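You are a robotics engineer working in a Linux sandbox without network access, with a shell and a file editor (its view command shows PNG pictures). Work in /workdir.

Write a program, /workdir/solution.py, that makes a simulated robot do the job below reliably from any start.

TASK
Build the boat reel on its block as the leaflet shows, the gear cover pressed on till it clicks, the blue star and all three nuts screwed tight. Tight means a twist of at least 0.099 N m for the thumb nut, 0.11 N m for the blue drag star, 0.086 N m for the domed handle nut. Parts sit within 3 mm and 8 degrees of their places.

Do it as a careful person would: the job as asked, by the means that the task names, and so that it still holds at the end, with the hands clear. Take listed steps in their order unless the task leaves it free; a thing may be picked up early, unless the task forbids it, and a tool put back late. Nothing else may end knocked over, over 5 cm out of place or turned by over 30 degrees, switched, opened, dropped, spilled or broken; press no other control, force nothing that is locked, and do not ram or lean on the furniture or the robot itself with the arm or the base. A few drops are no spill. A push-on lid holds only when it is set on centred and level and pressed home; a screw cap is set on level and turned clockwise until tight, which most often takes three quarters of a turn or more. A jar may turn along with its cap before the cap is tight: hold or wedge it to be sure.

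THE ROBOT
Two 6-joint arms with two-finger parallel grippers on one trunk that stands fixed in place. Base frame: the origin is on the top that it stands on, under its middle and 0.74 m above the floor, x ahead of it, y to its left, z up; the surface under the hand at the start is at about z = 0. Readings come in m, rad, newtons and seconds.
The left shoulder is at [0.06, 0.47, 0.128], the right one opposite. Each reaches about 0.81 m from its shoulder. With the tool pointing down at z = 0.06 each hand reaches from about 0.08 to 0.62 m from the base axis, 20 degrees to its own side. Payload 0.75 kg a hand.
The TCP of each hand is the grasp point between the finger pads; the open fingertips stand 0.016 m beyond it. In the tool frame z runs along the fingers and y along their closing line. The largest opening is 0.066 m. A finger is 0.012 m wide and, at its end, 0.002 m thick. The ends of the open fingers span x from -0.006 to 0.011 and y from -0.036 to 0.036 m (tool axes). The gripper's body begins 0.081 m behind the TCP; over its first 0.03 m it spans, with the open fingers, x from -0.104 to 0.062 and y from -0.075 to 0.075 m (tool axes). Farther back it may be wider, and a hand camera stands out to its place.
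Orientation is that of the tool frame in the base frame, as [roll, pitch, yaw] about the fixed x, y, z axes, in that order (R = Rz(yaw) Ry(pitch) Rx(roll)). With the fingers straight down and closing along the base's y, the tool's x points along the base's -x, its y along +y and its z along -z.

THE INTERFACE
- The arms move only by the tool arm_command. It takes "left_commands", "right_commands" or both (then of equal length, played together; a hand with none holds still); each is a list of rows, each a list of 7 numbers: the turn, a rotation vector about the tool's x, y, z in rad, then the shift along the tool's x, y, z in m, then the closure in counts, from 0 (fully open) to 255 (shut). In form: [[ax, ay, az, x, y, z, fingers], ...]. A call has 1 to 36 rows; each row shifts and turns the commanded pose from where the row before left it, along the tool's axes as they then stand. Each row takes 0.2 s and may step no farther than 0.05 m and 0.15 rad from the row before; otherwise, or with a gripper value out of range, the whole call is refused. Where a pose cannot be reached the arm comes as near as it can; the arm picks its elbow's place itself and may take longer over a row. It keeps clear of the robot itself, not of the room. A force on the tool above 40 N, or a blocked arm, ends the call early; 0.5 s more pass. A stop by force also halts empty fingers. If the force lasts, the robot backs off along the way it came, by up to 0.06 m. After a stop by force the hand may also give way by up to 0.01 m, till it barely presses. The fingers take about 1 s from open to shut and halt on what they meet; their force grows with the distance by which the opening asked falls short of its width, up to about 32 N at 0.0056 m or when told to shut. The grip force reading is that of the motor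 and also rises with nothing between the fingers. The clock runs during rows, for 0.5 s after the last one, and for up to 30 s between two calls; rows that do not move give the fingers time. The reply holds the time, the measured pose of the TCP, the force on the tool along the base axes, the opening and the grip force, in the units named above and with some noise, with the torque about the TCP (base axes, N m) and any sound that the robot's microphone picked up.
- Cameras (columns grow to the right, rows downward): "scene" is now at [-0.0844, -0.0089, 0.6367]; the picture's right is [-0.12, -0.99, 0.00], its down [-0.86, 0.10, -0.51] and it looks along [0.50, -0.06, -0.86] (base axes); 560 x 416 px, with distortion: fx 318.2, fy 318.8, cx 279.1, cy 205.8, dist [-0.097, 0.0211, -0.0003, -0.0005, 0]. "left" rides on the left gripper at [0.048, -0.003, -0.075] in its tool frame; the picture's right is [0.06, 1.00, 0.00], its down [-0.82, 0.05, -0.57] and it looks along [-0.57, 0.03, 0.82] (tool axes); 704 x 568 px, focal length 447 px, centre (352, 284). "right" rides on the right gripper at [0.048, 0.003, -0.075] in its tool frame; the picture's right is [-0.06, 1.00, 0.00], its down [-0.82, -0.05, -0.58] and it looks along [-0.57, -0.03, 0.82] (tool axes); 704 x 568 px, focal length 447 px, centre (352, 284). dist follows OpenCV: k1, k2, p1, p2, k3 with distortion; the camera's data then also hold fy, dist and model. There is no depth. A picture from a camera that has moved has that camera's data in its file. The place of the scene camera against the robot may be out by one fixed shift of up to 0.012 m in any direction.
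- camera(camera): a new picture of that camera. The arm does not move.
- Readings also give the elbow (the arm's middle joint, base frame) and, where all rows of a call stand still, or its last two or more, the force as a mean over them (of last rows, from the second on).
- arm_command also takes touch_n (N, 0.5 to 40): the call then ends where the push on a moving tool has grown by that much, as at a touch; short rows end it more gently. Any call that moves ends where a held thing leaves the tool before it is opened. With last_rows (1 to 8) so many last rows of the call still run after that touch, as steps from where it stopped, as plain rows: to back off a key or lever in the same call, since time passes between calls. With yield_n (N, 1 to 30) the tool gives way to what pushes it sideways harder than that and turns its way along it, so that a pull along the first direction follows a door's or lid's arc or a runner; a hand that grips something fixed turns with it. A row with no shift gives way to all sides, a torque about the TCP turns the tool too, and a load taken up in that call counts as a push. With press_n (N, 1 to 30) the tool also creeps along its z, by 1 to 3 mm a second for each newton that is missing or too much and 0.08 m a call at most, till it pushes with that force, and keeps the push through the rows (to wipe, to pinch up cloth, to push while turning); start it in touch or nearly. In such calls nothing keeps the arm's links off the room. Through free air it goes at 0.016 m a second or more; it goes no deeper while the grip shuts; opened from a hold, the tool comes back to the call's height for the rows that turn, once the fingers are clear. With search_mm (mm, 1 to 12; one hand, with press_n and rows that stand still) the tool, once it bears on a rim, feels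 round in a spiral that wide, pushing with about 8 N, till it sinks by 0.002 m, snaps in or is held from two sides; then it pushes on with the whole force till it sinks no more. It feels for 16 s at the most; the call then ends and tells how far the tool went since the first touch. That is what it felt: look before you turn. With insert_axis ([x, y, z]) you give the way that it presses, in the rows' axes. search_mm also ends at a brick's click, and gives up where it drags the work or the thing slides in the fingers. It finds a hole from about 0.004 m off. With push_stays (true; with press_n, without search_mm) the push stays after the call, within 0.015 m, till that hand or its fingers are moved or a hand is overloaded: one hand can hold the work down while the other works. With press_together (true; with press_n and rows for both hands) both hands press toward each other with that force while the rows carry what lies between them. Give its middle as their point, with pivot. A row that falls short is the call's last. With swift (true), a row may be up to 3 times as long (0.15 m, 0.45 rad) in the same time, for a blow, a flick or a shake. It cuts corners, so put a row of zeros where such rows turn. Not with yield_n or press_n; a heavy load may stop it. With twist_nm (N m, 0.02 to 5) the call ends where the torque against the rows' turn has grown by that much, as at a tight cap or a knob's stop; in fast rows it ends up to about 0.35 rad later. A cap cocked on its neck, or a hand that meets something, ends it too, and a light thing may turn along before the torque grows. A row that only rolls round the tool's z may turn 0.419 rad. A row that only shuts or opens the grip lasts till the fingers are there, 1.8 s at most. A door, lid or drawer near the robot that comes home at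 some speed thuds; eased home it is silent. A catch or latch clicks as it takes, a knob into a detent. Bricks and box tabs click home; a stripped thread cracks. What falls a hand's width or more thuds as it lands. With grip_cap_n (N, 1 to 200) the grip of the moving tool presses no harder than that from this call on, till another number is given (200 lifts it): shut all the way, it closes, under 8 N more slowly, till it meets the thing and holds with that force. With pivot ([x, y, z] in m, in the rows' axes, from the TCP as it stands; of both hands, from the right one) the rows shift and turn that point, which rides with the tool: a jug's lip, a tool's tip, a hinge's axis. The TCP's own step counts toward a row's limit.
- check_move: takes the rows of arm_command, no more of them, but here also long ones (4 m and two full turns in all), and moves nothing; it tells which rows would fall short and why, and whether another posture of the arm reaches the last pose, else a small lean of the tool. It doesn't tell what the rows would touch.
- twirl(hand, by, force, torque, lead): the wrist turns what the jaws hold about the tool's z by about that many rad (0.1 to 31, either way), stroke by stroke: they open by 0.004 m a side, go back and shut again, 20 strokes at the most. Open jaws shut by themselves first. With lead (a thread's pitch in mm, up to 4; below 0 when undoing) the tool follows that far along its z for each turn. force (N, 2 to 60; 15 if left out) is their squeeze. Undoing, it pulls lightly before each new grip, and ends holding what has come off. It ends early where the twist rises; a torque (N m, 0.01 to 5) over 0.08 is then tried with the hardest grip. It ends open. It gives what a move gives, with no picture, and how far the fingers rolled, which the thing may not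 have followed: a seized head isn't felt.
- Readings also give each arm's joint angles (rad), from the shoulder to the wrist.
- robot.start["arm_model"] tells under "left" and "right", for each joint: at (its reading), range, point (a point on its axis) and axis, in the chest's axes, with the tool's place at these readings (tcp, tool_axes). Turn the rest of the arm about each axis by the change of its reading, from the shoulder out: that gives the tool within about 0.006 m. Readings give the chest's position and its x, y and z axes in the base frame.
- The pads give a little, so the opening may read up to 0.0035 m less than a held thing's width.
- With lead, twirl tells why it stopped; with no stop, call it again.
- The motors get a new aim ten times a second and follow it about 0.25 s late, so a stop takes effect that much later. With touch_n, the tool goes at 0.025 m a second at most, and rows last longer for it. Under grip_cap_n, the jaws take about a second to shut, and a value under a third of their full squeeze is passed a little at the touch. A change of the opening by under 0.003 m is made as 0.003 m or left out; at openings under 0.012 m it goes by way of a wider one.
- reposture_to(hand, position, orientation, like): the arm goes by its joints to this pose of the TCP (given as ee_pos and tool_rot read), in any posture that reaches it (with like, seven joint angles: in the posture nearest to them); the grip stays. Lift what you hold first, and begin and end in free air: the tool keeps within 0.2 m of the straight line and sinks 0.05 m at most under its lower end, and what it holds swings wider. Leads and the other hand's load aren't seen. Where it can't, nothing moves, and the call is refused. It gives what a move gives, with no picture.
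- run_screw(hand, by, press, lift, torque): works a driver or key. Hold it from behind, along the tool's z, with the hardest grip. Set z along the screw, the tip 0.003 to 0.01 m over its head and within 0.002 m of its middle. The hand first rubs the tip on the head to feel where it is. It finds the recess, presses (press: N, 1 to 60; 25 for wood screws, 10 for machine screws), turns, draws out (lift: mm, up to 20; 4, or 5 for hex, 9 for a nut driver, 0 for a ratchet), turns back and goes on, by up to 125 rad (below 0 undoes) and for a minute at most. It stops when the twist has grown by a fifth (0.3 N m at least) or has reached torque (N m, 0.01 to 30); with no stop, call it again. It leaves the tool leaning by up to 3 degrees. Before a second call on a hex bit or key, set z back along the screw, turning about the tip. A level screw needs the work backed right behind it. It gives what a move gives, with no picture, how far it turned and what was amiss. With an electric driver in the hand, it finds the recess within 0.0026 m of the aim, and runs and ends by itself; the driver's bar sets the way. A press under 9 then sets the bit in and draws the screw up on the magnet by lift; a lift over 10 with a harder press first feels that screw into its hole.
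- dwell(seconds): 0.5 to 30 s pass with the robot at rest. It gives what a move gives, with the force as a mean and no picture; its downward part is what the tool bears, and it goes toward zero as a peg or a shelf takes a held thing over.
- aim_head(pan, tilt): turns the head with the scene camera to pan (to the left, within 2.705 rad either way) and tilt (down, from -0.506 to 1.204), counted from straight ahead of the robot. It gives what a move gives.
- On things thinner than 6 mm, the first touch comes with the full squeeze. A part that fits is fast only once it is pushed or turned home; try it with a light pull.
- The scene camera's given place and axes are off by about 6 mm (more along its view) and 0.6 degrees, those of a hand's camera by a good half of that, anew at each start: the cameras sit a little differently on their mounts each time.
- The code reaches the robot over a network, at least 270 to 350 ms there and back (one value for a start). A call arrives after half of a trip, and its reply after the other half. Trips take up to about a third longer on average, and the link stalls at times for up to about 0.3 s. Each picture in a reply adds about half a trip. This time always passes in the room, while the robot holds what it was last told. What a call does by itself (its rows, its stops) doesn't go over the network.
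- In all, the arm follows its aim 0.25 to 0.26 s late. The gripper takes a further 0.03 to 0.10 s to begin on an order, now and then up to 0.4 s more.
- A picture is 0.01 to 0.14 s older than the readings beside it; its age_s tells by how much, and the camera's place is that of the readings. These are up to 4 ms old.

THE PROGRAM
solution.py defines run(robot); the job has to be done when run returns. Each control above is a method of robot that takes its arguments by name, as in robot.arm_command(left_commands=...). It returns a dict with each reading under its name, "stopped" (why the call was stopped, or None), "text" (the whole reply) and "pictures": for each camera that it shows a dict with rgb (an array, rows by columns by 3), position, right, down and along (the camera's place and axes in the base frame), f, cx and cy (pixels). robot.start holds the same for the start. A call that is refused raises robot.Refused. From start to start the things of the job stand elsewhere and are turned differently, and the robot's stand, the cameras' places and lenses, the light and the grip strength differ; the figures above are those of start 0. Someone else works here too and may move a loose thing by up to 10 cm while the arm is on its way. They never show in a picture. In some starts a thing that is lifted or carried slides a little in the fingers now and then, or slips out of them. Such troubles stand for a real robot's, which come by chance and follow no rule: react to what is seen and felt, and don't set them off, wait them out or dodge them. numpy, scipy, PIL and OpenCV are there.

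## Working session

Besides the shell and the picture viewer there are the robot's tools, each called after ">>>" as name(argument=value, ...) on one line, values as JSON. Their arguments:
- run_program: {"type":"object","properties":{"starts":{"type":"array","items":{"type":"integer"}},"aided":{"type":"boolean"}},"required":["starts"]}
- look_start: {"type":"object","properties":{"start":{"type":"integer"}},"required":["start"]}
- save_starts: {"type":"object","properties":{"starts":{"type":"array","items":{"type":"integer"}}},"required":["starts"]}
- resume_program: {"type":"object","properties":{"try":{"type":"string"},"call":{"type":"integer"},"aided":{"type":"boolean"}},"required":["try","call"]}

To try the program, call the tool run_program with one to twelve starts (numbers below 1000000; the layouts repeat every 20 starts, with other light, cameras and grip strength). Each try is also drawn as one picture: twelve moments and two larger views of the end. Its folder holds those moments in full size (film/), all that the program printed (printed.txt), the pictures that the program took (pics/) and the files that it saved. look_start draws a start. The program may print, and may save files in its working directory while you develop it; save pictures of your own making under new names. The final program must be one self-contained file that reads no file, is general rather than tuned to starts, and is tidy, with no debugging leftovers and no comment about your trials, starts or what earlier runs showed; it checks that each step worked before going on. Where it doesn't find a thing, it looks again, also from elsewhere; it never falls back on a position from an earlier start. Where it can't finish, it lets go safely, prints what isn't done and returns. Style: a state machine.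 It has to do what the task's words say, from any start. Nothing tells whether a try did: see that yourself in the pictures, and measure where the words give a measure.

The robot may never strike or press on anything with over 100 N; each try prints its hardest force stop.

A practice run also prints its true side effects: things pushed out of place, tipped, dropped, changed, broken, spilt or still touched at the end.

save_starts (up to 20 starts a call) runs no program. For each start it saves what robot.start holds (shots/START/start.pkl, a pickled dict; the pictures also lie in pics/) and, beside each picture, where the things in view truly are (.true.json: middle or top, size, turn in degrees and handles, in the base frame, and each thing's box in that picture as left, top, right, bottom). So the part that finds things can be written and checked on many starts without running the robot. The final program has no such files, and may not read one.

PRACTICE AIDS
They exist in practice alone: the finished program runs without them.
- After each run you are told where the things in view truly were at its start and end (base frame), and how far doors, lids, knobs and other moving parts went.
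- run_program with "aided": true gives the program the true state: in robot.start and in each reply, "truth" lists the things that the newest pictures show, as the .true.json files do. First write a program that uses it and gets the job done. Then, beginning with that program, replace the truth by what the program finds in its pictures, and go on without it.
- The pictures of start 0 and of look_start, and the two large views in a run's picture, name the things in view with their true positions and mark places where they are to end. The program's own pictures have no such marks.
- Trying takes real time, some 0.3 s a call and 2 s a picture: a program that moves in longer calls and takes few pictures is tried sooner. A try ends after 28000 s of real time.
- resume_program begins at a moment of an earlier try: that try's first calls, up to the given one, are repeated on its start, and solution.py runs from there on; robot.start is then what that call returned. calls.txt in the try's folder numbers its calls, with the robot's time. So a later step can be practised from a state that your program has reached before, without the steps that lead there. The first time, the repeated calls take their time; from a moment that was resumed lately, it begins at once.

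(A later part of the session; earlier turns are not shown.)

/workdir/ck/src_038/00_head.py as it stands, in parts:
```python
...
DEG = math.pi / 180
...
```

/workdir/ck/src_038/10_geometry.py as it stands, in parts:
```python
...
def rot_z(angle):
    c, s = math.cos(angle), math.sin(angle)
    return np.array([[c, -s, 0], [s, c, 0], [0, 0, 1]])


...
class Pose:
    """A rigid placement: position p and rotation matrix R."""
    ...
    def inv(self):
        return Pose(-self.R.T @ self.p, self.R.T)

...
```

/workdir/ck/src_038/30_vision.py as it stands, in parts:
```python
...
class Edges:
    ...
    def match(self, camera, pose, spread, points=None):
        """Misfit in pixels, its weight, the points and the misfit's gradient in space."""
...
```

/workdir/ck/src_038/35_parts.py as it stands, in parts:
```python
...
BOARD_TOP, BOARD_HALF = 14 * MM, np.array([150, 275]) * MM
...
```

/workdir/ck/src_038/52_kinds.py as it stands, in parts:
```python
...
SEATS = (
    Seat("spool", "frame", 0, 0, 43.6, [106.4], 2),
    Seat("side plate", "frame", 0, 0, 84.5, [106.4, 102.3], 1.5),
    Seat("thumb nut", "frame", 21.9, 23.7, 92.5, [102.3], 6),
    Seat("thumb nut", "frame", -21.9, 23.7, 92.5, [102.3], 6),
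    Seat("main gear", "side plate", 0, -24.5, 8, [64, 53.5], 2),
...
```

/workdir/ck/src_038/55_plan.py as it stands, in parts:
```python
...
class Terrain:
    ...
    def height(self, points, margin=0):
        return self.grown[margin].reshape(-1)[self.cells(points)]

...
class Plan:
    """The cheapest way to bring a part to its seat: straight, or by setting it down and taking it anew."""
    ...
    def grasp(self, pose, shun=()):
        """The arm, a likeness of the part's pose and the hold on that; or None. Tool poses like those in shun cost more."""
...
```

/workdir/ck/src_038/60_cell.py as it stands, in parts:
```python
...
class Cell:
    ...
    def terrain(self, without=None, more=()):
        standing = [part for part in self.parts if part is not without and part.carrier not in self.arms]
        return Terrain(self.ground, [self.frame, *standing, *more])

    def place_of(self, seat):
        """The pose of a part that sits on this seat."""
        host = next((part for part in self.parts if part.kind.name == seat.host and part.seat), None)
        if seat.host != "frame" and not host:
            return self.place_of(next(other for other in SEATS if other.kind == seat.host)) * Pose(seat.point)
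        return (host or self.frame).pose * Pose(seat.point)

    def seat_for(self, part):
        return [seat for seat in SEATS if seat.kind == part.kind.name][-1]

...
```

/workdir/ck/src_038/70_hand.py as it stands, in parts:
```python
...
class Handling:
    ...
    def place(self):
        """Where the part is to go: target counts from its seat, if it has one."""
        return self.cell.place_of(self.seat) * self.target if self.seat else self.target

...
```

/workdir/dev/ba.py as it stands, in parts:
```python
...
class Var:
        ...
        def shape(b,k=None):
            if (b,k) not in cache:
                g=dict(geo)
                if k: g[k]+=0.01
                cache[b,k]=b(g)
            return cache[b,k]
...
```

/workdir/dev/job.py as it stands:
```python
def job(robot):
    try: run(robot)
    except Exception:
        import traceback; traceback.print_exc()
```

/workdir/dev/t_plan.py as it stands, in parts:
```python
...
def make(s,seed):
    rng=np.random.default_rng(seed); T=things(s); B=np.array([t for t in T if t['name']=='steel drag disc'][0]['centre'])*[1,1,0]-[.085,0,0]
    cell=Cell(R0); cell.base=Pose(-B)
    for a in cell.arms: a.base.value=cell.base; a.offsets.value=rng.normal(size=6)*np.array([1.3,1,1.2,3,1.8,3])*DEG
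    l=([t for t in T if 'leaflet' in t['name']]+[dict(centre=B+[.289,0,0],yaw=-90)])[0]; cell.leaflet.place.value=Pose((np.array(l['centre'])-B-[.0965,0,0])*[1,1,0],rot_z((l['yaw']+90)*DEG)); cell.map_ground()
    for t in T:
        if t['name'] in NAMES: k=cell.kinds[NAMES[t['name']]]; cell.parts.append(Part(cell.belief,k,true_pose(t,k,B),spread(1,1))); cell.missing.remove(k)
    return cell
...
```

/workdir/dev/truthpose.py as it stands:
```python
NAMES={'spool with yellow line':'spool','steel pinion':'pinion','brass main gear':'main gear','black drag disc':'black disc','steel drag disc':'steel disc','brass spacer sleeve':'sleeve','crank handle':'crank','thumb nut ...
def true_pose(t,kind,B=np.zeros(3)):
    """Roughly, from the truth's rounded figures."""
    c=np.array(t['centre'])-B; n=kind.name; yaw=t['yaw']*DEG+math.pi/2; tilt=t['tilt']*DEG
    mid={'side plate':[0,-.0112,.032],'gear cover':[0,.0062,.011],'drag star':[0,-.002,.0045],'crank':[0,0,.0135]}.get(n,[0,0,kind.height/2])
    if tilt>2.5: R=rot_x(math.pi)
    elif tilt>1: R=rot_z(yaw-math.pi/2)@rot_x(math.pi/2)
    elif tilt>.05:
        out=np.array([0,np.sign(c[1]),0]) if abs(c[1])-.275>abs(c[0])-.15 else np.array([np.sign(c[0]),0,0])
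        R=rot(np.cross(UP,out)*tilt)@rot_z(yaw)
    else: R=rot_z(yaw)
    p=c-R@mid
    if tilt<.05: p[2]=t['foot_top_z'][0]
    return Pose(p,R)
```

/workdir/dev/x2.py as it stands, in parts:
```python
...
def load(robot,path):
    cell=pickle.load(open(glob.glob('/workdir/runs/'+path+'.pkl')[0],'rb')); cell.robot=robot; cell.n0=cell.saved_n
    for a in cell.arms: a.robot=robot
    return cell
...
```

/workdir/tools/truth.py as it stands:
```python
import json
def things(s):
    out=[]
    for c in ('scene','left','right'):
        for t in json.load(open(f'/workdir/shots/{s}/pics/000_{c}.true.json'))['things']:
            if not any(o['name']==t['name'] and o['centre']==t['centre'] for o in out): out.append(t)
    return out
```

View /workdir/runs/039_start106/film.png

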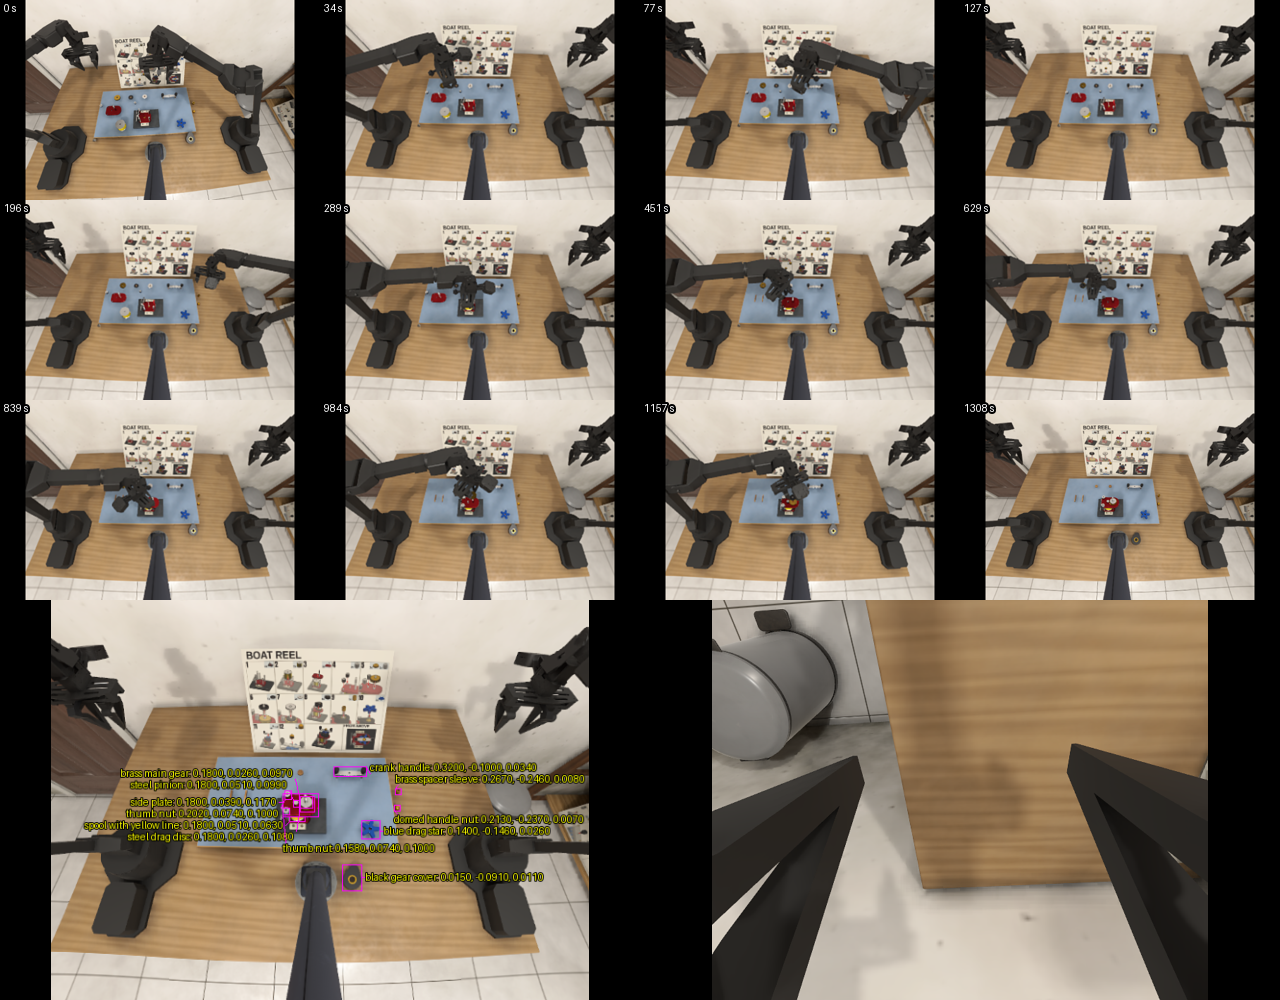

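```bash
cd /workdir && ls runs/039_start106/pics | grep png | sort -n | tail -12; tail -32 runs/039_start106/calls.txt; cat dev/t_plan.py; cat dev/lib.py | head -30; cat dev/stub.py; python - <<'E'
import pickle,glob
s=pickle.load(open(glob.glob('/workdir/shots/*/start.pkl')[0],'rb'))
for j in s['arm_model']['right']['joints'] if 'joints' in s['arm_model']['right'] else s['arm_model']['right'].items(): print(j)
E
```

```text
586_left.png
588_left.png
593_left.png
601_left.png
603_left.png
610_left.png
614_right.png
618_right.png
620_right.png
622_right.png
625_right.png
627_right.png
541 1217.5 s arm_command
542 1219.3 s arm_command
543 1221.0 s arm_command
544 1222.7 s arm_command
545 1224.3 s arm_command
546 1224.8 s camera
547 1226.8 s arm_command
548 1227.2 s camera
549 1229.3 s arm_command
550 1232.2 s arm_command
551 1235.2 s arm_command
552 1236.9 s arm_command
553 1238.4 s arm_command
554 1241.2 s arm_command
555 1241.5 s camera
556 1249.7 s arm_command
557 1257.0 s arm_command
558 1258.3 s arm_command
559 1258.7 s camera
560 1261.9 s arm_command
561 1269.0 s arm_command
562 1270.3 s arm_command
563 1270.8 s camera
564 1278.0 s arm_command
565 1278.3 s camera
566 1282.2 s arm_command
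567 1282.5 s camera
568 1287.8 s arm_command
569 1288.2 s camera
570 1296.4 s arm_command
571 1296.8 s camera
572 1308.3 s arm_command
import sys,time; sys.path.insert(0,'/workdir/dev'); sys.path.insert(0,'/workdir/tools')
from lib import *; import lib
from truth import things
exec(open('/workdir/dev/truthpose.py').read())
class R0: start=pickle.load(open('/workdir/shots/0/start.pkl','rb'))
def make(s,seed):
    rng=np.random.default_rng(seed); T=things(s); B=np.array([t for t in T if t['name']=='steel drag disc'][0]['centre'])*[1,1,0]-[.085,0,0]
    cell=Cell(R0); cell.base=Pose(-B)
    for a in cell.arms: a.base.value=cell.base; a.offsets.value=rng.normal(size=6)*np.array([1.3,1,1.2,3,1.8,3])*DEG
    l=([t for t in T if 'leaflet' in t['name']]+[dict(centre=B+[.289,0,0],yaw=-90)])[0]; cell.leaflet.place.value=Pose((np.array(l['centre'])-B-[.0965,0,0])*[1,1,0],rot_z((l['yaw']+90)*DEG)); cell.map_ground()
    for t in T:
        if t['name'] in NAMES: k=cell.kinds[NAMES[t['name']]]; cell.parts.append(Part(cell.belief,k,true_pose(t,k,B),spread(1,1))); cell.missing.remove(k)
    return cell
def trial(s,seed):
    job=Job(R0); job.cell=cell=make(s,seed); out=[]; txt=''
    while job.todo:
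        seat=job.todo[0]
        try: job.choose()
        except Trouble as e:
            out.append('!! %s %s'%(e,[(p.pose.p*1e3).round() for p in job.loose(seat)])); part=(job.loose(seat)+[None])[0]
            if not part: job.todo.pop(0); continue
            part.place.value=cell.place_of(seat); job.mounted(part); continue
        arm,like,hold=job.grasp; part=job.hand.part; d=job.plan.destination(arm,hold); lean=lambda P:round(math.acos(-(P*hold).R[2,2])/DEG)
        dest=cell.place_of(d[0])*d[1] if d[0] else d[1]
        txt+=' %s%d>%d[%.0f]'%(arm.side[0],lean(like),lean(dest),job.plan.cost); part.place.value=dest
        if not job.plan.straight: out.append('EARLY '+part.kind.name+txt); txt=''; continue
        if d[0]:
            if part.kind.torque: c,R=upright(arm,dest(.01*UP),np.array([0,0,.011])); txt+=' u%.0f'%(math.acos(-R[2,2])/DEG)
            out+=[seat.kind.split()[0][:5]+txt]*bool(txt.count('>')!=1 or job.plan.cost>6 or part.kind.torque and lean(dest)>3); txt=''; job.mounted(part)
    print(s,' | '.join(out),flush=True)
if __name__=='__main__':
    t0=time.time()
    for s in eval(sys.argv[1]): trial(s,s+int(sys.argv[2]))
    print(time.time()-t0)
"""Loads the parts of the program into one namespace for offline work."""
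import glob,os,json,pickle,sys
for _f in sorted(glob.glob('/workdir/src/*.py')): exec(compile(open(_f).read(),_f,'exec'))
from PIL import Image
np.set_printoptions(precision=2,suppress=True,linewidth=220,legacy="1.25")
def loadpic(png):
    d=json.load(open(png[:-4]+'.json')); d['rgb']=np.array(Image.open(png).convert('RGB')); return d
def draw(view,edges,scale=2,crop=None,spread=1.0):
    im=np.clip(view.rgb,0,255).astype(np.uint8).copy(); im[~view.free]//=2
    x0,y0,x1,y1=crop or (0,0,view.width,view.height)
    im=cv2.resize(im[y0:y1,x0:x1],None,fx=scale,fy=scale,interpolation=cv2.INTER_CUBIC)
    for e in edges:
        if not len(e.points): continue
        m,w,world,_=e.match(view.pose,e.body.pose,spread)
        px=view.project(world)[0]
        for p,ww in zip(px,w/np.maximum(e.weights,1e-6)):
            c=((p-[x0,y0]+0.5)*scale-0.5)*16
            cv2.circle(im,(int(c[0]),int(c[1])),16,(0,255,0) if ww>0.5 else (255,0,255),-1,cv2.LINE_AA,4)
    return im
def tile(ims,cols,out='/workdir/pics/m.png'):
    h=max(i.shape[0] for i in ims);w=max(i.shape[1] for i in ims)
    W=np.zeros((h*((len(ims)+cols-1)//cols),w*cols,3),np.uint8)
    for k,i in enumerate(ims): W[k//cols*h:k//cols*h+i.shape[0],k%cols*w:k%cols*w+i.shape[1]]=i
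    Image.fromarray(W).save(out)
def label(im,t): cv2.putText(im,str(t),(3,14),cv2.FONT_HERSHEY_SIMPLEX,0.5,(255,255,0),1,cv2.LINE_AA); return im
def ortho(view,pose,x0,x1,y0,y1,z,s=6,grid=10,gamma=0.7):
    """Top view in a part's axes (mm): picture right = -y, up = +x."""
    Y,X=np.meshgrid(np.arange(y1,y0,-1/s),np.arange(x1,x0,-1/s))
    P=pose(np.stack([X,Y,np.full_like(X,z)],-1)*MM)
    im=view.sample(view.project(P)[0]); im=(255*(np.clip(im,0,255)/255)**gamma).astype(np.uint8).copy()
import sys; sys.path.insert(0,'/workdir/dev')
import os; os.environ["OMP_NUM_THREADS"]=os.environ["OPENBLAS_NUM_THREADS"]="1"
import lib, harness
exec(open('/workdir/dev/x3.py').read(),lib.__dict__)
exec(open('/workdir/dev/job.py').read(),lib.__dict__)
def run(robot):
    sys.stdout=sys.stderr=open("log.txt","w",buffering=1)
    lib.job(harness.Recorder(robot))
('at', [0.00192, -0.06632, 0.0, 1.73154, -0.00052, 1.49138, -0.00209])
('range', [[-3.05433, 3.05433], [-1.81514, 1.22173], [0.0, 0.0], [0.03491, 3.10669], [-3.05433, 3.05433], [-1.8326, 2.19911], [-3.05433, 3.05433]])
('point', [[0.06, -0.47, -0.048], [0.06, -0.47, 0.0], [0.06, -0.47, 0.0], [0.0995, -0.4699, 0.3033], [0.2986, -0.4695, 0.2845], [0.3982, -0.4694, 0.2751], [0.3966, -0.4694, 0.1703]])
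('axis', [[0.0, 0.0, 1.0], [-0.0019, 1.0, 0.0], [0.0, 0.0, 0.0], [-0.0019, 1.0, 0.0], [0.9956, 0.0019, -0.0942], [-0.0019, 1.0, -0.0005], [-0.015, -0.0006, -0.9999]])
('slides', [False, False, False, False, False, False, False])
('tcp', [0.3953, -0.4695, 0.0753])
('tool_axes', [[-0.9999, -0.0032, 0.0142], [-0.0033, 1.0, -0.0005], [-0.0142, -0.0006, -0.9999]])
```

```bash
cd /workdir && ls dev ck tools runs | head -200 | tr '\n' ' '; grep -ln "check_move" -r dev runs/*/solution.py tools | head -20; grep -n "JOINTS_HIGH = " -r ck | cut -c1-160
```

```text
ck: built_038.py cal.pkl f1.pkl f2.pkl follow0.pkl follow12.pkl follow3.pkl follow4.pkl follow6.pkl follow7.pkl g1.pkl g2.pkl nut_above.pkl p1.txt p2.txt plate.pkl plate_above.pkl rp spool.pkl spool_above.pkl src_032 src_034 src_038 stiff.pkl  dev: __pycache__ ba.py body.pkl d1.pkl d2.pkl d3.pkl d4.pkl d5.pkl d6.pkl fit1.py fit2.py fit3.py fit5.py fit_fingers.py harness.py job.py job_full.py kin.py lib.py model0.py model1.py reach.pkl replay.py seg.py stub.py sv.py t1.py t10.py t11.py t12.py t13.py t2.py t3.py t4.py t5.py t6.py t7.py t8.py t9.py t_body.py t_ease.py t_fake.py t_find.py t_plan.py t_relock.py t_spots.py track.py truthpose.py views.py x1.py x2.py x3.py xlib.py  runs: 002_start1 003_start0 004_start3 005_start19 005_start2 006_start3 007_start2 008_start2 009_start2 010_start2 010_start3 011_start0 012_start19 012_start2 012_start5 013_start19 013_start5 014_start5 015_start5 016_start5 017_start11 018_start11 019_start11 019_start5 020_start11 021_start11 022_start11 023_start11 024_start11 025_start11 026_start11 026_start5 027_start11 027_start13 028_start13 029_start0 029_start1 029_start10 029_start12 029_start14 029_start19 029_start2 029_start3 029_start4 029_start6 029_start7 029_start8 032_start12 032_start20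 032_start21 032_start22 032_start23 032_start24 032_start26 032_start27 032_start28 032_start30 032_start39 032_start5 033_start0 034_start40 034_start42 034_start46 034_start48 034_start49 034_start51 034_start53 034_start54 034_start55 034_start56 034_start57 034_start58 035_start0 036_start57 037_start61 037_start63 037_start64 037_start65 037_start67 037_start68 037_start70 037_start71 037_start72 037_start75 037_start77 037_start79 038_start80 038_start81 038_start82 038_start83 038_start84 038_start85 038_start86 038_start87 038_start88 038_start89 038_start90 038_start91 039_start105 039_start106 039_start111 039_start117 039_start92 039_start93 039_start94 039_start95 039_start96 039_start97 039_start98 039_start99  tools: L.py Z.py build.py eases.py ed.py ends.py runs/003_start0/solution.py
runs/005_start19/solution.py
runs/005_start2/solution.py
runs/006_start3/solution.py
runs/007_start2/solution.py
ck/src_038/50_arm.py:6:JOINTS_HIGH = np.array([1.322, 1.19, 2.9, 1.7, 2.16, 3.0])
ck/src_034/50_arm.py:6:JOINTS_HIGH = np.array([1.322, 1.19, 2.9, 1.7, 2.16, 3.0])
ck/built_038.py:653:JOINTS_HIGH = np.array([1.322, 1.19, 2.9, 1.7, 2.16, 3.0])
ck/src_032/50_arm.py:6:JOINTS_HIGH = np.array([1.322, 1.19, 2.9, 1.7, 2.16, 3.0])
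```

```bash
cd /workdir && for r in 003_start0 005_start2 006_start3 007_start2; do echo == $r; cat runs/$r/solution.py | head -60; ls runs/$r; head -c 2500 runs/$r/printed.txt; done
```

```text
== 003_start0
import numpy as np, pickle, os, sys, time
from scipy.spatial.transform import Rotation as Ro
def R_of(r,h): return Ro.from_euler('xyz',r[h+'_tool_rot']).as_matrix()
DOWN=np.diag([-1.,1,-1])
def Rz(a): return Ro.from_rotvec([0,0,a]).as_matrix()
def Ry(a): return Ro.from_rotvec([0,a,0]).as_matrix()
def rows_to(p0,R0,p1,R1,g,step=0.04):
    rv=Ro.from_matrix(R0.T@R1).as_rotvec()
    n=max(1,int(np.ceil(max(np.linalg.norm(p1-p0)/step,np.linalg.norm(rv)/0.14))))
    rows=[];R=R0
    for i in range(n):
        rows.append(list(rv/n)+list(R.T@(p1-p0)/n)+[g]); R=R@Ro.from_rotvec(rv/n).as_matrix()
    return [[float(x) for x in r] for r in rows]
def run(robot):
    print(os.getcwd(), sys.version, os.listdir('.'), [m for m in dir(robot) if not m.startswith('_')])
    S={'r':robot.start}
    print(robot.start.keys())
    def go(h,p,R,g=0):
        r=S['r']; t=time.time()
        r=robot.arm_command(**{h+'_commands':rows_to(np.array(r[h+'_ee_pos']),R_of(r,h),np.array(p),R,g)})
        S['r']=r
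        print('go',h,p,'->',r[h+'_ee_pos'],np.degrees(Ro.from_matrix(R_of(r,h)@R.T).as_rotvec()).round(1),r[h+'_ft_force'],r['t'],r['stopped'],list(r.get('pictures',{})),round(time.time()-t,1))
        return r
    def pic(h):
        t=time.time(); r=robot.camera(camera=h); print('pic',round(time.time()-t,1),r.get('t'));return r
    r=go('right',[0.25,-0.35,0.27],DOWN)
    print(r['text']); print(r.keys())
    Rl=Ry(-0.35)@DOWN
    for z,x in ((0.29,0.54),(0.21,0.485),(0.13,0.43)):
        for y in (0.10,-0.03,-0.16):
            go('left',[x,y,z],Rl)
            r=pic('left')
    print(r['text'], r.keys())
    go('left',[0.3,0.1,0.25],DOWN)
    print(robot.check_move(left_commands=[[0,0,0,0,0,0.1,0]]))
calls.txt
film
film.png
pics
printed.txt
solution.py
/workdir/runs/003_start0 3.13.15 (main, Aug  5 2026, 12:25:43) [GCC 15.3.0] ['.link', 'solution.py', 'printed.txt', 'pics'] ['Refused', 'start']
dict_keys(['stopped', 'text', 't', 'left_ee_pos', 'left_tool_rot', 'left_ft_force', 'left_moment', 'left_finger_gap', 'left_finger_force', 'left_joint angles', 'left_elbow', 'right_ee_pos', 'right_tool_rot', 'right_ft_force', 'right_moment', 'right_finger_gap', 'right_finger_force', 'right_joint angles', 'right_elbow', 'chest position', 'chest axes', 'head pan, tilt', 'truth', 'pictures', 'arm_model'])
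go right [0.25, -0.35, 0.27] -> [0.2515, -0.3484, 0.2707] [ 0.5 -0.4 -0. ] [5.3, 3.1, 3.1] 1.9 None [] 1.5
t: 1.9
left_ee_pos: [0.335, 0.1113, 0.2323]
left_tool_rot: [3.131, -0.007, 3.136]
left_ft_force: [5.4, -6.1, 4.6]
left_moment: [0.24, 0.23, 0.0]
left_finger_gap: 0.066
left_finger_force: 0.0
left_joint angles: [0.918, 0.346, 0.0, 1.086, 0.0, 1.724, 0.911]
left_elbow: [0.1561, 0.3452, 0.39]
right_ee_pos: [0.2515, -0.3484, 0.2707]
right_tool_rot: [3.133, 0.007, 3.141]
right_ft_force: [5.3, 3.1, 3.1]
right_moment: [0.12, -0.3, -0.04]
right_finger_gap: 0.066
right_finger_force: 0.0
right_joint angles: [0.562, -0.433, 0.0, 1.854, 0.005, 1.712, 0.562]
right_elbow: [-0.001, -0.508, 0.425]
right joints allow a turn about the tool's z of: [2.443, -3.491]
chest position: [-0.0, 0.0001, 0.128]
chest axes: [[1.0, 0.0, 0.0], [0.0, 1.0, 0.0], [0.0, 0.0, 1.0]]
head pan, tilt: [-0.115, 1.04]
dict_keys(['stopped', 'text', 't', 'left_ee_pos', 'left_tool_rot', 'left_ft_force', 'left_moment', 'left_finger_gap', 'left_finger_force', 'left_joint angles', 'left_elbow', 'right_ee_pos', 'right_tool_rot', 'right_ft_force', 'right_moment', 'right_finger_gap', 'right_finger_force', 'right_joint angles', 'right_elbow', "right joints allow a turn about the tool's z of", 'chest position', 'chest axes', 'head pan, tilt', 'truth', 'pictures'])
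go left [0.54, 0.1, 0.29] -> [0.4468, 0.1061, 0.2676] [-0.2  9.1  0. ] [-3.7, 4.1, -0.7] 3.7 None [] 1.5
pic 1.3 None
go left [0.54, -0.03, 0.29] -> [0.4475, 0.1054, 0.2648] [-0.   9.2  0. ] [-6.4, 7.0, -3.5] 5.3 None [] 0.9
pic 1.5 None
go left [0.54, -0.16, 0.29] -> [0.4475, 0.1047, 0.2651] [0.1 9.2 0.1] [-4.1, 5.8, -0.6] 6.8 None [] 0.9
pic 1.1 None
go left [0.485, 0.1, 0.21] -> [0.4849, 0.098, 0.1964] [ 1.   1.  -0.4] [9.4, -9.8, 2.5] 8.8 None [] 1.1
pic 1.1 None
go left [0.485, -0.03, 0.21] -> [0.4845, 0.0598, 0.2138] [-0.6 -0.5 -0.1] [-5.9, 5.6, -1.5] 10.5 None [] 1.1
pic 1.5 None
go left [0.485, -== 005_start2
import sys; sys.path.insert(0,'/workdir/dev')
from xlib import *
def run(robot):
    t0=time.time(); print('begin',t0%10000)
    x=X(robot)
    x.go('left',[0.3,0.4,0.25],DOWN)
    x.go('right',[0.2,-0.2,0.25],DOWN)
    x.go('right',[0.2,-0.2,0.15],DOWN)
    def chk(h,pts,R):
        p0,R0=x.cmd[h]
        rows=[list(Ro.from_matrix(R0.T@R).as_rotvec())+[0,0,0,0]]
        for p in pts:
            rows.append([0,0,0]+list(R.T@(np.array(p)-p0))+[0]); p0=np.array(p)
        r=robot.check_move(**{h+'_commands':[[float(v) for v in r] for r in rows]})
        return r['text']
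    for psi in (-1.2,0,1.2,2.4):
      for p in ([0.05,-0.12],[0.05,-0.2],[0.08,-0.29],[0.11,-0.19],[0.09,-0.03],[0.18,0.0],[0.15,-0.34]):
        print(psi,p,chk('right',[p+[0.15],p+[0.1],p+[0.06],p+[0.015]],Rz(psi)@DOWN))
    print('end',time.time()%10000)
calls.txt
film
film.png
pics
printed.txt
solution.py
begin 7640.597428321838
1 go left [0.3  0.4  0.25] err [ 1.9 -1.  -3.5] [-0.5 -0.1 -0. ] [8.3, -1.9, 2.8] 2.1 None 0.066
2 go right [ 0.2  -0.2   0.25] err [ 1.8  2.5 -1.2] [-0.  -0.   0.2] [3.7, 8.0, 3.3] 3.8 None 0.066
3 go right [ 0.2  -0.2   0.15] err [0.2 1.9 5.5] [ 0.4 -0.3  0.1] [-0.8, -0.8, 3.5] 5.2 None 0.066
-1.2 [0.05, -0.12] right hand would fall short: row 2, 3, 4, 5 (row 2: the arm would meet the robot's body; short by 0.094 m and 0.0 rad; no clear posture reaches the last pose from here; it does with the tool turned by [0.209, 0.471, 0.017] rad about the base axes)
-1.2 [0.05, -0.2] right hand would fall short: row 2, 3, 4, 5 (row 2: the arm would meet the robot's body; short by 0.074 m and 0.0 rad; no clear posture reaches the last pose from here; it does with the tool turned by [-0.192, 0.489, 0.0] rad about the base axes)
-1.2 [0.08, -0.29] right hand would fall short: row 2, 3, 4, 5 (row 2: the arm would meet the robot's body; short by 0.034 m and 0.0 rad; no clear posture reaches the last pose from here; it does with the tool turned by [-0.087, 0.244, 0.0] rad about the base axes)
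-1.2 [0.11, -0.19] right hand would fall short: row 2, 3, 4, 5 (row 2: the arm would meet the robot's body; short by 0.017 m and 0.0 rad; no clear posture reaches the last pose from here; it does with the tool turned by [-0.087, 0.244, 0.0] rad about the base axes)
-1.2 [0.09, -0.03] right hand would fall short: row 2, 3, 4, 5 (row 2: the arm would meet the robot's body; short by 0.1 m and 0.0 rad; no clear posture reaches the last pose from here; it does with the tool turned by [-0.192, 0.489, 0.0] rad about the base axes)
-1.2 [0.18, 0.0] every row is in reach
-1.2 [0.15, -0.34] right hand would fall short: row 5 (row 5: the arm would meet the robot's body; short by 0.041 m and 0.0 rad; no clear posture reaches the last pose from here; it does with the tool turned by [-0.244, -0.087, 0.0] rad about the base axes)
0 [0.05, -0.12] right hand would fall short: row 2, 3, 4, 5 (row 2: the arm would meet the robot's body; short by 0.095 m and 0.0 rad; no clear posture reaches the last pose from here; it does with the tool turned by [0.0, 0.524, 0.0] rad about the base axes)
0 [0.05, -0.2] right hand would fall short: row 2, 3, 4, 5 (row 2: the arm would meet the robot's body; short by 0.076 m and 0.0 rad; no clear posture reaches the last pose from here; it does with the tool turned by [0.0, 0.524, 0.0] rad about the base axes)
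0 [0.08, -0.29] right hand would fal== 006_start3
import sys,re; sys.path.insert(0,'/workdir/dev')
from xlib import *
from kin import *
def run(robot):
    x=X(robot)
    f=open('out.txt','w')
    x.go('left',[0.3,0.47,0.25],DOWN,quiet=True)
    x.go('right',[0.3,-0.47,0.25],DOWN,quiet=True)
    def chk(h,pts,R):
        p0,R0=x.cmd[h]
        rows=[list(Ro.from_matrix(R0.T@R).as_rotvec())+[0,0,0,0]]
        for p in pts:
            rows.append([0,0,0]+list(R.T@(np.array(p)-p0))+[0]); p0=np.array(p)
        r=robot.check_move(**{h+'_commands':[[float(v) for v in r] for r in rows]})
        return r['text']
    for h,s in (('left',-1),('right',1)):
      for r in (0.15,0.2,0.3,0.4,0.45,0.5,0.55):
        for z in (0.01,0.1,0.17):
            A=[30,60]+list(np.arange(72,100,1.))
            pts=[[0.06+r*np.cos(np.radians(a)),-0.47*s+s*r*np.sin(np.radians(a)),z] for a in A]
            t=chk(h,pts,DOWN)
            m=re.search(r'\(row (\d+): ([^;]*); short by ([\d.]+)',t)
            print(h,r,z,(A[int(m[1])-2],m[2],m[3],t[-90:]) if m else t,file=f)
    f.close()
calls.txt
film
film.png
out.txt
pics
printed.txt
solution.py
== 007_start2
import sys,re; sys.path.insert(0,'/workdir/dev')
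from xlib import *
from kin import *
def run(robot):
    x=X(robot)
    f=open('out.txt','w')
    x.go('left',[0.3,0.47,0.25],DOWN,quiet=True)
    x.go('right',[0.3,-0.47,0.25],DOWN,quiet=True)
    def chk(h,pts,R):
        p0,R0=x.cmd[h]
        rows=[list(Ro.from_matrix(R0.T@R).as_rotvec())+[0,0,0,0]]
        for p in pts:
            rows.append([0,0,0]+list(R.T@(np.array(p)-p0))+[0]); p0=np.array(p)
        r=robot.check_move(**{h+'_commands':[[float(v) for v in r] for r in rows]})
        return r['text']
    for h,s in (('left',-1),):
      for r in (0.25,0.4):
        for a in (78,82,86,90,94,100):
            A=[30,60,a]
            pts=[[0.06+r*np.cos(np.radians(a)),-0.47*s+s*r*np.sin(np.radians(a)),0.06] for a in A]
            t=chk(h,pts,DOWN)
            print(h,r,a,t[30:],file=f)
    f.close()
    # survey for the geometry of the frame and for the arm's errors
    B=np.array([0.29,0.0,0]); F=B+[-0.06,0,0]
    import contextlib
    with open('moves.txt','w') as g, contextlib.redirect_stdout(g):
      for h,s in (('left',-1),('right',1)):
        x.go(h,F+[0,-0.1*s,0.2],DOWN); x.pic(h)
        for psi in (0,0.8,1.57,2.4,3.14,3.9,-0.8,-1.4):
            a=psi*s
            cur=getattr(x,'a_'+h,0)
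            for k in np.linspace(cur,a,int(abs(a-cur)/2)+2)[1:-1]: x.go(h,F+[0,0,0.16],Rz(k)@DOWN)
            setattr(x,'a_'+h,a)
            x.go(h,F+Rz(a)@[-0.015,0,0]+[0,-0.015*s,0.15],Rz(a)@DOWN); x.pic(h)
        for p,psi,tilt in (([0.0,-0.12,0.10],1.57,0.5),([-0.02,-0.1,0.16],1.57,0.2),([0.1,-0.05,0.13],2.6,0.4),([0,-0.2,0.25],1.2,0),([0.1,-0.2,0.2],2.,0),([-0.07,-0.15,0.15],0.8,0.0)):
            p=np.array(p)*[1,s,1]
            x.go(h,F+p+[0,0,0.05],Rz(psi*s)@DOWN)
            x.go(h,F+p,Rz(psi*s)@Ry(-tilt)@DOWN); x.pic(h)
        for c in (60,120,180,255,0):
            x.go(h,*x.cmd[h],g=c,extra=3); x.pic(h)
        x.go(h,[0.25,-0.35*s,0.25],DOWN)
    x.save()
calls.txt
film
film.png
log.pkl
moves.txt
out.txt
pics
printed.txt
solution.py
```

```bash
cd /workdir && cut -c1-230 runs/006_start3/out.txt; cut -c1-260 runs/007_start2/out.txt; cat dev/xlib.py | head -60; cat dev/truthpose.py
```

```text
left 0.15 0.01 (30, "the arm would meet the robot's body", '0.013', "ot's body; short by 0.013 m and 0.0 rad; no clear posture reaches the last pose from here)")
left 0.15 0.1 (np.float64(78.0), "the arm would meet the robot's body", '0.003', 'pose from here; it does with the tool turned by [0.0, 0.524, 0.0] rad about the base axes)')
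left 0.15 0.17 (np.float64(78.0), "the arm would meet the robot's body", '0.004', 'e from here; it does with the tool turned by [-0.367, 0.367, 0.0] rad about the base axes)')
left 0.2 0.01 (np.float64(78.0), "the arm would meet the robot's body", '0.004', 'pose from here; it does with the tool turned by [0.0, 0.524, 0.0] rad about the base axes)')
left 0.2 0.1 (np.float64(78.0), "the arm would meet the robot's body", '0.004', 'e from here; it does with the tool turned by [-0.367, 0.367, 0.0] rad about the base axes)')
left 0.2 0.17 (np.float64(78.0), "the arm would meet the robot's body", '0.005', 'e from here; it does with the tool turned by [-0.367, 0.367, 0.0] rad about the base axes)')
left 0.3 0.01 (np.float64(78.0), "the arm would meet the robot's body", '0.005', "ot's body; short by 0.005 m and 0.0 rad; no clear posture reaches the last pose from here)")
left 0.3 0.1 (np.float64(78.0), "the arm would meet the robot's body", '0.007', "ot's body; short by 0.007 m and 0.0 rad; no clear posture reaches the last pose from here)")
left 0.3 0.17 (np.float64(78.0), "the arm would meet the robot's body", '0.007', "ot's body; short by 0.007 m and 0.0 rad; no clear posture reaches the last pose from here)")
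left 0.4 0.01 (np.float64(78.0), "the arm would meet the robot's body", '0.007', "ot's body; short by 0.007 m and 0.0 rad; no clear posture reaches the last pose from here)")
left 0.4 0.1 (np.float64(78.0), "the arm would meet the robot's body", '0.008', "ot's body; short by 0.008 m and 0.0 rad; no clear posture reaches the last pose from here)")
left 0.4 0.17 (np.float64(78.0), "the arm would meet the robot's body", '0.01', "bot's body; short by 0.01 m and 0.0 rad; no clear posture reaches the last pose from here)")
left 0.45 0.01 (np.float64(78.0), "the arm would meet the robot's body", '0.008', "ot's body; short by 0.008 m and 0.0 rad; no clear posture reaches the last pose from here)")
left 0.45 0.1 (np.float64(78.0), "the arm would meet the robot's body", '0.01', "bot's body; short by 0.01 m and 0.0 rad; no clear posture reaches the last pose from here)")
left 0.45 0.17 (np.float64(78.0), "the arm would meet the robot's body", '0.011', "ot's body; short by 0.011 m and 0.0 rad; no clear posture reaches the last pose from here)")
left 0.5 0.01 (np.float64(78.0), "the arm would meet the robot's body", '0.01', "bot's body; short by 0.01 m and 0.0 rad; no clear posture reaches the last pose from here)")
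left 0.5 0.1 (np.float64(78.0), "the arm would meet the robot's body", '0.011', "ot's body; short by 0.011 m and 0.0 rad; no clear posture reaches the last pose from here)")
left 0.5 0.17 (np.float64(78.0), "the arm would meet the robot's body", '0.011', "ot's body; short by 0.011 m and 0.0 rad; no clear posture reaches the last pose from here)")
left 0.55 0.01 (np.float64(78.0), "the arm would meet the robot's body", '0.011', "ot's body; short by 0.011 m and 0.0 rad; no clear posture reaches the last pose from here)")
left 0.55 0.1 (np.float64(78.0), "the arm would meet the robot's body", '0.012', "ot's body; short by 0.012 m and 0.0 rad; no clear posture reaches the last pose from here)")
left 0.55 0.17 (np.float64(78.0), "the arm would meet the robot's body", '0.012', "ot's body; short by 0.012 m and 0.0 rad; no clear posture reaches the last pose from here)")
right 0.15 0.01 (30, "the arm would meet the robot's body", '0.013', "ot's body; short by 0.013 m and 0.0 rad; no clear posture reaches the last pose from here)")
right 0.15 0.1 (60, "the arm would meet the robot's body", '0.032', 'pose from here; it does with the tool turned by [0.0, 0.524, 0.0] rad about the base axes)')
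right 0.15 0.17 (np.float64(78.0), "the arm would meet the robot's body", '0.004', 'pose from here; it does with the tool turned by [0.0, 0.524, 0.0] rad about the base axes)')
right 0.2 0.01 (np.float64(78.0), "the arm would meet the robot's body", '0.004', 'pose from here; it does with the tool turned by [0.0, 0.524, 0.0] rad about the base axes)')
right 0.2 0.1 (np.float64(78.0), "the arm would meet the robot's body", '0.005', 'pose from here; it does with the tool turned by [0.0, 0.524, 0.0] rad about the base axes)')
right 0.2 0.17 (np.float64(78.0), "the arm would meet the robot's body", '0.006', 'pose from here; it does with the tool turned by [0.0, 0.524, 0.0] rad about the base axes)')
right 0.3 0.01 (np.float64(78.0), "the arm would meet the robot's body", '0.006', "ot's body; short by 0.006 m and 0.0 rad; no clear posture reaches the last pose from here)")
right 0.3 0.1 (np.float64(78.0), "the arm would meet the robot's body", '0.007', "ot's body; short by 0.007 m and 0.0 rad; no clear posture reaches the last pose from here)")
right 0.3 0.17 (np.float64(78.0), "the arm would meet the robot's body", '0.008', "ot's body; short by 0.008 m and 0.0 rad; no clear posture reaches the last pose from here)")
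right 0.4 0.01 (np.float64(78.0), "the arm would meet the robot's body", '0.008', "ot's body; short by 0.008 m and 0.0 rad; no clear posture reaches the last pose from here)")
right 0.4 0.1 (np.float64(78.0), "the arm would meet the robot's body", '0.009', "ot's body; short by 0.009 m and 0.0 rad; no clear posture reaches the last pose from here)")
right 0.4 0.17 (np.float64(77.0), "the arm would meet the robot's body", '0.003', "ot's body; short by 0.003 m and 0.0 rad; no clear posture reaches the last pose from here)")
right 0.45 0.01 (np.float64(78.0), "the arm would meet the robot's body", '0.009', "ot's body; short by 0.009 m and 0.0 rad; no clear posture reaches the last pose from here)")
right 0.45 0.1 (np.float64(78.0), "the arm would meet the robot's body", '0.01', "bot's body; short by 0.01 m and 0.0 rad; no clear posture reaches the last pose from here)")
right 0.45 0.17 (np.float64(78.0), "the arm would meet the robot's body", '0.011', "ot's body; short by 0.011 m and 0.0 rad; no clear posture reaches the last pose from here)")
right 0.5 0.01 (np.float64(78.0), "the arm would meet the robot's body", '0.01', "bot's body; short by 0.01 m and 0.0 rad; no clear posture reaches the last pose from here)")
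right 0.5 0.1 (np.float64(78.0), "the arm would meet the robot's body", '0.011', "ot's body; short by 0.011 m and 0.0 rad; no clear posture reaches the last pose from here)")
right 0.5 0.17 (np.float64(77.0), "the arm would meet the robot's body", '0.003', "ot's body; short by 0.003 m and 0.0 rad; no clear posture reaches the last pose from here)")
right 0.55 0.01 (np.float64(78.0), "the arm would meet the robot's body", '0.011', "ot's body; short by 0.011 m and 0.0 rad; no clear posture reaches the last pose from here)")
right 0.55 0.1 (np.float64(78.0), "the arm would meet the robot's body", '0.012', "ot's body; short by 0.012 m and 0.0 rad; no clear posture reaches the last pose from here)")
right 0.55 0.17 (np.float64(77.0), "the arm would meet the robot's body", '0.004', "ot's body; short by 0.004 m and 0.0 rad; no clear posture reaches the last pose from here)")
left 0.25 78 w 4 (row 4: the arm would meet the robot's body; short by 0.006 m and 0.0 rad; no clear posture reaches the last pose from here; it does with the tool turned by [-0.262, 0.0, 0.0] rad about the base axes)
left 0.25 82 w 4 (row 4: the arm would meet the robot's body; short by 0.024 m and 0.0 rad; no clear posture reaches the last pose from here; it does with the tool turned by [-0.192, 0.192, 0.0] rad about the base axes)
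left 0.25 86 w 4 (row 4: the arm would meet the robot's body; short by 0.04 m and 0.0 rad; no clear posture reaches the last pose from here; it does with the tool turned by [-0.192, 0.192, 0.0] rad about the base axes)
left 0.25 90 w 4 (row 4: the arm would meet the robot's body; short by 0.058 m and 0.0 rad; no clear posture reaches the last pose from here; it does with the tool turned by [-0.367, 0.367, -0.017] rad about the base axes)
left 0.25 94 w 4 (row 4: the arm would meet the robot's body; short by 0.075 m and 0.0 rad; no clear posture reaches the last pose from here; it does with the tool turned by [-0.367, 0.367, -0.017] rad about the base axes)
left 0.25 100 w 4 (row 4: the arm would meet the robot's body; short by 0.099 m and 0.0 rad; no clear posture reaches the last pose from here)
left 0.4 78 w 4 (row 4: the arm would meet the robot's body; short by 0.008 m and 0.0 rad; no clear posture reaches the last pose from here; it does with the tool turned by [-0.262, 0.0, 0.0] rad about the base axes)
left 0.4 82 w 4 (row 4: the arm would meet the robot's body; short by 0.038 m and 0.0 rad; no clear posture reaches the last pose from here; it does with the tool turned by [-0.192, 0.192, 0.0] rad about the base axes)
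left 0.4 86 w 4 (row 4: the arm would meet the robot's body; short by 0.064 m and 0.0 rad; no clear posture reaches the last pose from here; it does with the tool turned by [-0.367, 0.367, -0.017] rad about the base axes)
left 0.4 90 w 4 (row 4: the arm would meet the robot's body; short by 0.092 m and 0.0 rad; no clear posture reaches the last pose from here; it does with the tool turned by [0.0, 0.524, 0.0] rad about the base axes)
left 0.4 94 w 4 (row 4: the arm would meet the robot's body; short by 0.119 m and 0.0 rad; no clear posture reaches the last pose from here)
left 0.4 100 w 4 (row 4: the arm would meet the robot's body; short by 0.159 m and 0.0 rad; no clear posture reaches the last pose from here)
import numpy as np, pickle, os, sys, time
from scipy.spatial.transform import Rotation as Ro
np.set_printoptions(precision=4,suppress=True,linewidth=160)
DOWN=np.diag([-1.,1,-1])
def Rv(v): return Ro.from_rotvec(v).as_matrix()
def Rz(a): return Rv([0,0,a])
def Ry(a): return Rv([0,a,0])
def Rx(a): return Rv([a,0,0])
def R_of(r,h): return Ro.from_euler('xyz',r[h+'_tool_rot']).as_matrix()
def rows_to(p0,R0,p1,R1,g,step=0.04,astep=0.14):
    rv=Ro.from_matrix(R0.T@R1).as_rotvec()
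    n=max(1,int(np.ceil(max(np.linalg.norm(p1-p0)/step,np.linalg.norm(rv)/astep))))
    rows=[];R=R0
    for i in range(n):
        rows.append(list(rv/n)+list(R.T@(p1-p0)/n)+[g]); R=R@Rv(rv/n)
    return [[float(x) for x in r] for r in rows]
class X:
    def __init__(s,robot):
        s.robot=robot; s.r=robot.start; s.log=[]; s.n=0
        s.cmd={h:(np.array(s.r[h+'_ee_pos']),R_of(s.r,h)) for h in ('left','right')}
        s.g={'left':0,'right':0}
    def call(s,name,**kw):
        r=getattr(s.robot,name)(**kw); s.n+=1
        if 'left_ee_pos' in r: s.r=r
        s.log.append((name,kw,{k:v for k,v in r.items() if k!='pictures'},r.get('pictures'),{k:v for k,v in s.r.items() if k not in('pictures','text')}))
        return r
    def go(s,h,p,R,g=None,step=0.04,extra=0,quiet=False,**kw):
        if g is not None: s.g[h]=g
        p=np.array(p,float); p0,R0=s.cmd[h]
        rows=rows_to(p0,R0,p,R,s.g[h],step)+[[0,0,0,0,0,0,s.g[h]]]*extra
        for i in range(0,len(rows),36): r=s.call('arm_command',**{h+'_commands':rows[i:i+36]},**kw)
        s.cmd[h]=(p,R)
        if not quiet: print(s.n,'go',h,p,'err',((np.array(r[h+'_ee_pos'])-p)*1e3).round(1),np.degrees(Ro.from_matrix(R_of(r,h)@R.T).as_rotvec()).round(1),r[h+'_ft_force'],r['t'],r['stopped'],r[h+'_finger_gap'])
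        return r
    def pic(s,h):
        r=s.call('camera',camera=h); return r['pictures'][h]
    def save(s,name='log.pkl'): pickle.dump(s.log,open(name,'wb'))
NAMES={'spool with yellow line':'spool','steel pinion':'pinion','brass main gear':'main gear','black drag disc':'black disc','steel drag disc':'steel disc','brass spacer sleeve':'sleeve','crank handle':'crank','thumb nut':'thumb nut','black gear cover':'gear cover','blue drag star':'drag star','domed handle nut':'domed nut','side plate':'side plate'}
def true_pose(t,kind,B=np.zeros(3)):
    """Roughly, from the truth's rounded figures."""
    c=np.array(t['centre'])-B; n=kind.name; yaw=t['yaw']*DEG+math.pi/2; tilt=t['tilt']*DEG
    mid={'side plate':[0,-.0112,.032],'gear cover':[0,.0062,.011],'drag star':[0,-.002,.0045],'crank':[0,0,.0135]}.get(n,[0,0,kind.height/2])
    if tilt>2.5: R=rot_x(math.pi)
    elif tilt>1: R=rot_z(yaw-math.pi/2)@rot_x(math.pi/2)
    elif tilt>.05:
        out=np.array([0,np.sign(c[1]),0]) if abs(c[1])-.275>abs(c[0])-.15 else np.array([np.sign(c[0]),0,0])
        R=rot(np.cross(UP,out)*tilt)@rot_z(yaw)
    else: R=rot_z(yaw)
    p=c-R@mid
    if tilt<.05: p[2]=t['foot_top_z'][0]
    return Pose(p,R)
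```

```bash
cd /workdir && for f in runs/0{29,32,34,37}_*/log.txt; do python - "$f" <<'E'
import sys,re
L=open(sys.argv[1]).read().split('\n'); last=None; pend=None
for l in L:
    m=re.match(r'PICK (.*?) (left|right) t=.*from (\[.*\]) tilt (\d+)',l)
    if m:
        if pend: print(sys.argv[1][5:16],pend,'->',m[1],m[3],m[4]); pend=None
        last=(m[1],m[3],m[4])
    if re.match(r'PICK: .* not where it was',l): pend=last
E
done
```

```text
032_start12 ('domed nut', '[ -78. -292.   -1.]', '0') -> domed nut [ -50. -357.   -0.] 0
032_start24 ('thumb nut', '[181.  41.  15.]', '178') -> thumb nut [182.  41.  15.] 177
032_start28 ('thumb nut', '[37. 33. 33.]', '179') -> thumb nut [36. 33. 29.] 179
032_start28 ('thumb nut', '[  22. -104.   26.]', '90') -> thumb nut [  22. -105.   21.] 90
032_start30 ('thumb nut', '[131. 103.  14.]', '0') -> thumb nut [125. 156.  14.] 0
032_start39 ('thumb nut', '[26. 81. 26.]', '90') -> thumb nut [27. 81. 24.] 83
034_start42 ('thumb nut', '[-56. 274.  14.]', '1') -> thumb nut [-110.  211.   14.] 0
034_start46 ('sleeve', '[ -26. -289.   13.]', '0') -> sleeve [  27. -296.   -0.] 0
034_start49 ('spool', '[103. 252.  17.]', '22') -> spool [116. 252.  14.] 0
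034_start53 ('thumb nut', '[-102.  156.   15.]', '1') -> thumb nut [-74. 114.  14.] 0
037_start67 ('crank', '[  80. -150.   21.]', '1') -> crank [  77. -149.   22.] 4
```

```bash
cd /workdir && cat > dev/t_far.py <<'E'
"""Which places near the robot can a part be taken from?"""
import sys; sys.path.insert(0,'/workdir/dev')
from t_plan import *
cell=make(6,int(sys.argv[1]) if len(sys.argv)>1 else 0)
for a in cell.arms: a.offsets.value*=0
part=[p for p in cell.parts if p.kind.name=='gear cover'][0]
seat=cell.seat_for(part)
for p in list(cell.parts):
    s=cell.seat_for(p)
    if SEATS.index(s)<SEATS.index(seat): p.place.value=cell.place_of(s)
for x in (0.04,0.03,0.02,0.015,0.01,0.0,-0.01):
    R=rot_z(256*DEG); pose=Pose(cell.base([x,-0.091,0])-R@[0,.0062,0],R)
    plan=Plan(cell.arms,cell.terrain(part),part.kind,seat,cell.place_of(seat)); g=plan.grasp(pose)
    print(x,plan.cost,g and (g[0].side,math.acos(-(g[1]*g[2]).R[2,2])/DEG))
E
python dev/t_far.py
```

```text
0.04 10.453921307015452 ('right', 37.22465197117176)
0.03 inf None
0.02 inf None
0.015 inf None
0.01 inf None
0.0 inf None
-0.01 inf None
```

```bash
cd /workdir && cat > dev/t_moved.py <<'E'
"""How often is there no way to take a part that has been moved by 5 to 10 cm?"""
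import sys; sys.path.insert(0,'/workdir/dev')
from t_plan import *
def cases(layouts,seed,per=3):
    for s in layouts:
        rng=np.random.default_rng(1000*seed+s); cell=make(s,s+seed)
        for seat in SEATS:
            part=([p for p in cell.parts if p.kind.name==seat.kind and not p.seat]+[None])[0]
            if not part: continue
            if not part.kind.stand:
                terrain=cell.terrain(part); p0=part.pose; n=0
                for _ in range(60):
                    R=p0.R if p0.tilt<5*DEG or p0.tilt>60*DEG else rot_z(p0.yaw)
                    R=rot_z(rng.uniform(-.3,.3))@R
                    c=p0(part.kind.middle)+rot_z(rng.uniform(0,7))[0]*rng.uniform(.05,.1)
                    pts=(part.shape.skin-part.kind.middle)@R.T+c
                    h=terrain.height(pts,6)
                    if h.max()>BOARD_TOP+1e-4 or h.max()-terrain.height(pts).min()>1e-3: continue
                    c[2]+=h.max()-pts[:,2].min()
                    yield s,cell,terrain,part,seat,Pose(c-R@part.kind.middle,R),cell.base.inv()(c)
                    n+=1
                    if n==per: break
            part.place.value=cell.place_of(seat); part.seat=seat
if __name__=='__main__':
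    N=F=0; t0=time.time()
    for s,cell,terrain,part,seat,pose,c in cases(eval(sys.argv[1]),int(sys.argv[2])):
        plan=Plan(cell.arms,terrain,part.kind,seat,cell.place_of(seat)); g=plan.grasp(pose); N+=1
        if not g or plan.cost>16: F+=not g; print(s,part.kind.name,(c*1e3).round(),'tilt %.0f yaw %.0f'%(pose.tilt/DEG,pose.yaw/DEG),'cost %.1f'%plan.cost,flush=True)
    print(F,'of',N,time.time()-t0)
E
export OMP_NUM_THREADS=1 OPENBLAS_NUM_THREADS=1; (python dev/t_moved.py "range(0,10)" 0 > ck/m1.txt 2>&1 & python dev/t_moved.py "range(10,20)" 0 > ck/m2.txt 2>&1; wait); cat ck/m1.txt ck/m2.txt
```

```text
3 thumb nut [112. -46.  22.] tilt 0 yaw -37 cost inf
3 thumb nut [131. 367.   8.] tilt 180 yaw 0 cost 21.7
3 thumb nut [163. 379.   8.] tilt 180 yaw 0 cost 18.9
3 thumb nut [179. 293.   8.] tilt 180 yaw 0 cost 19.5
4 thumb nut [352.  63.  22.] tilt 180 yaw 0 cost 26.1
4 thumb nut [376.   1.  22.] tilt 180 yaw 0 cost 26.1
4 thumb nut [355.  45.  22.] tilt 180 yaw 0 cost 26.1
4 domed nut [70. 49.  6.] tilt 0 yaw -55 cost inf
6 thumb nut [128. 341.   7.] tilt 90 yaw -71 cost 19.5
6 thumb nut [156. 374.   7.] tilt 90 yaw -80 cost 17.8
6 thumb nut [  5. 333.   7.] tilt 90 yaw -88 cost inf
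8 thumb nut [ 43. 325.   8.] tilt 180 yaw 0 cost 33.9
8 thumb nut [  2. 277.   8.] tilt 180 yaw 0 cost 34.9
8 thumb nut [121. 243.  22.] tilt 180 yaw 0 cost 26.3
3 of 210 18.36106777191162
12 thumb nut [177. 352.   7.] tilt 90 yaw 1 cost 17.1
15 gear cover [  77. -304.   11.] tilt 0 yaw -133 cost inf
18 gear cover [ -23. -126.   11.] tilt 0 yaw 62 cost inf
18 gear cover [  34. -257.   11.] tilt 0 yaw 43 cost inf
19 thumb nut [ 95. 125.   7.] tilt 90 yaw -100 cost 17.6
3 of 210 15.345840692520142
```

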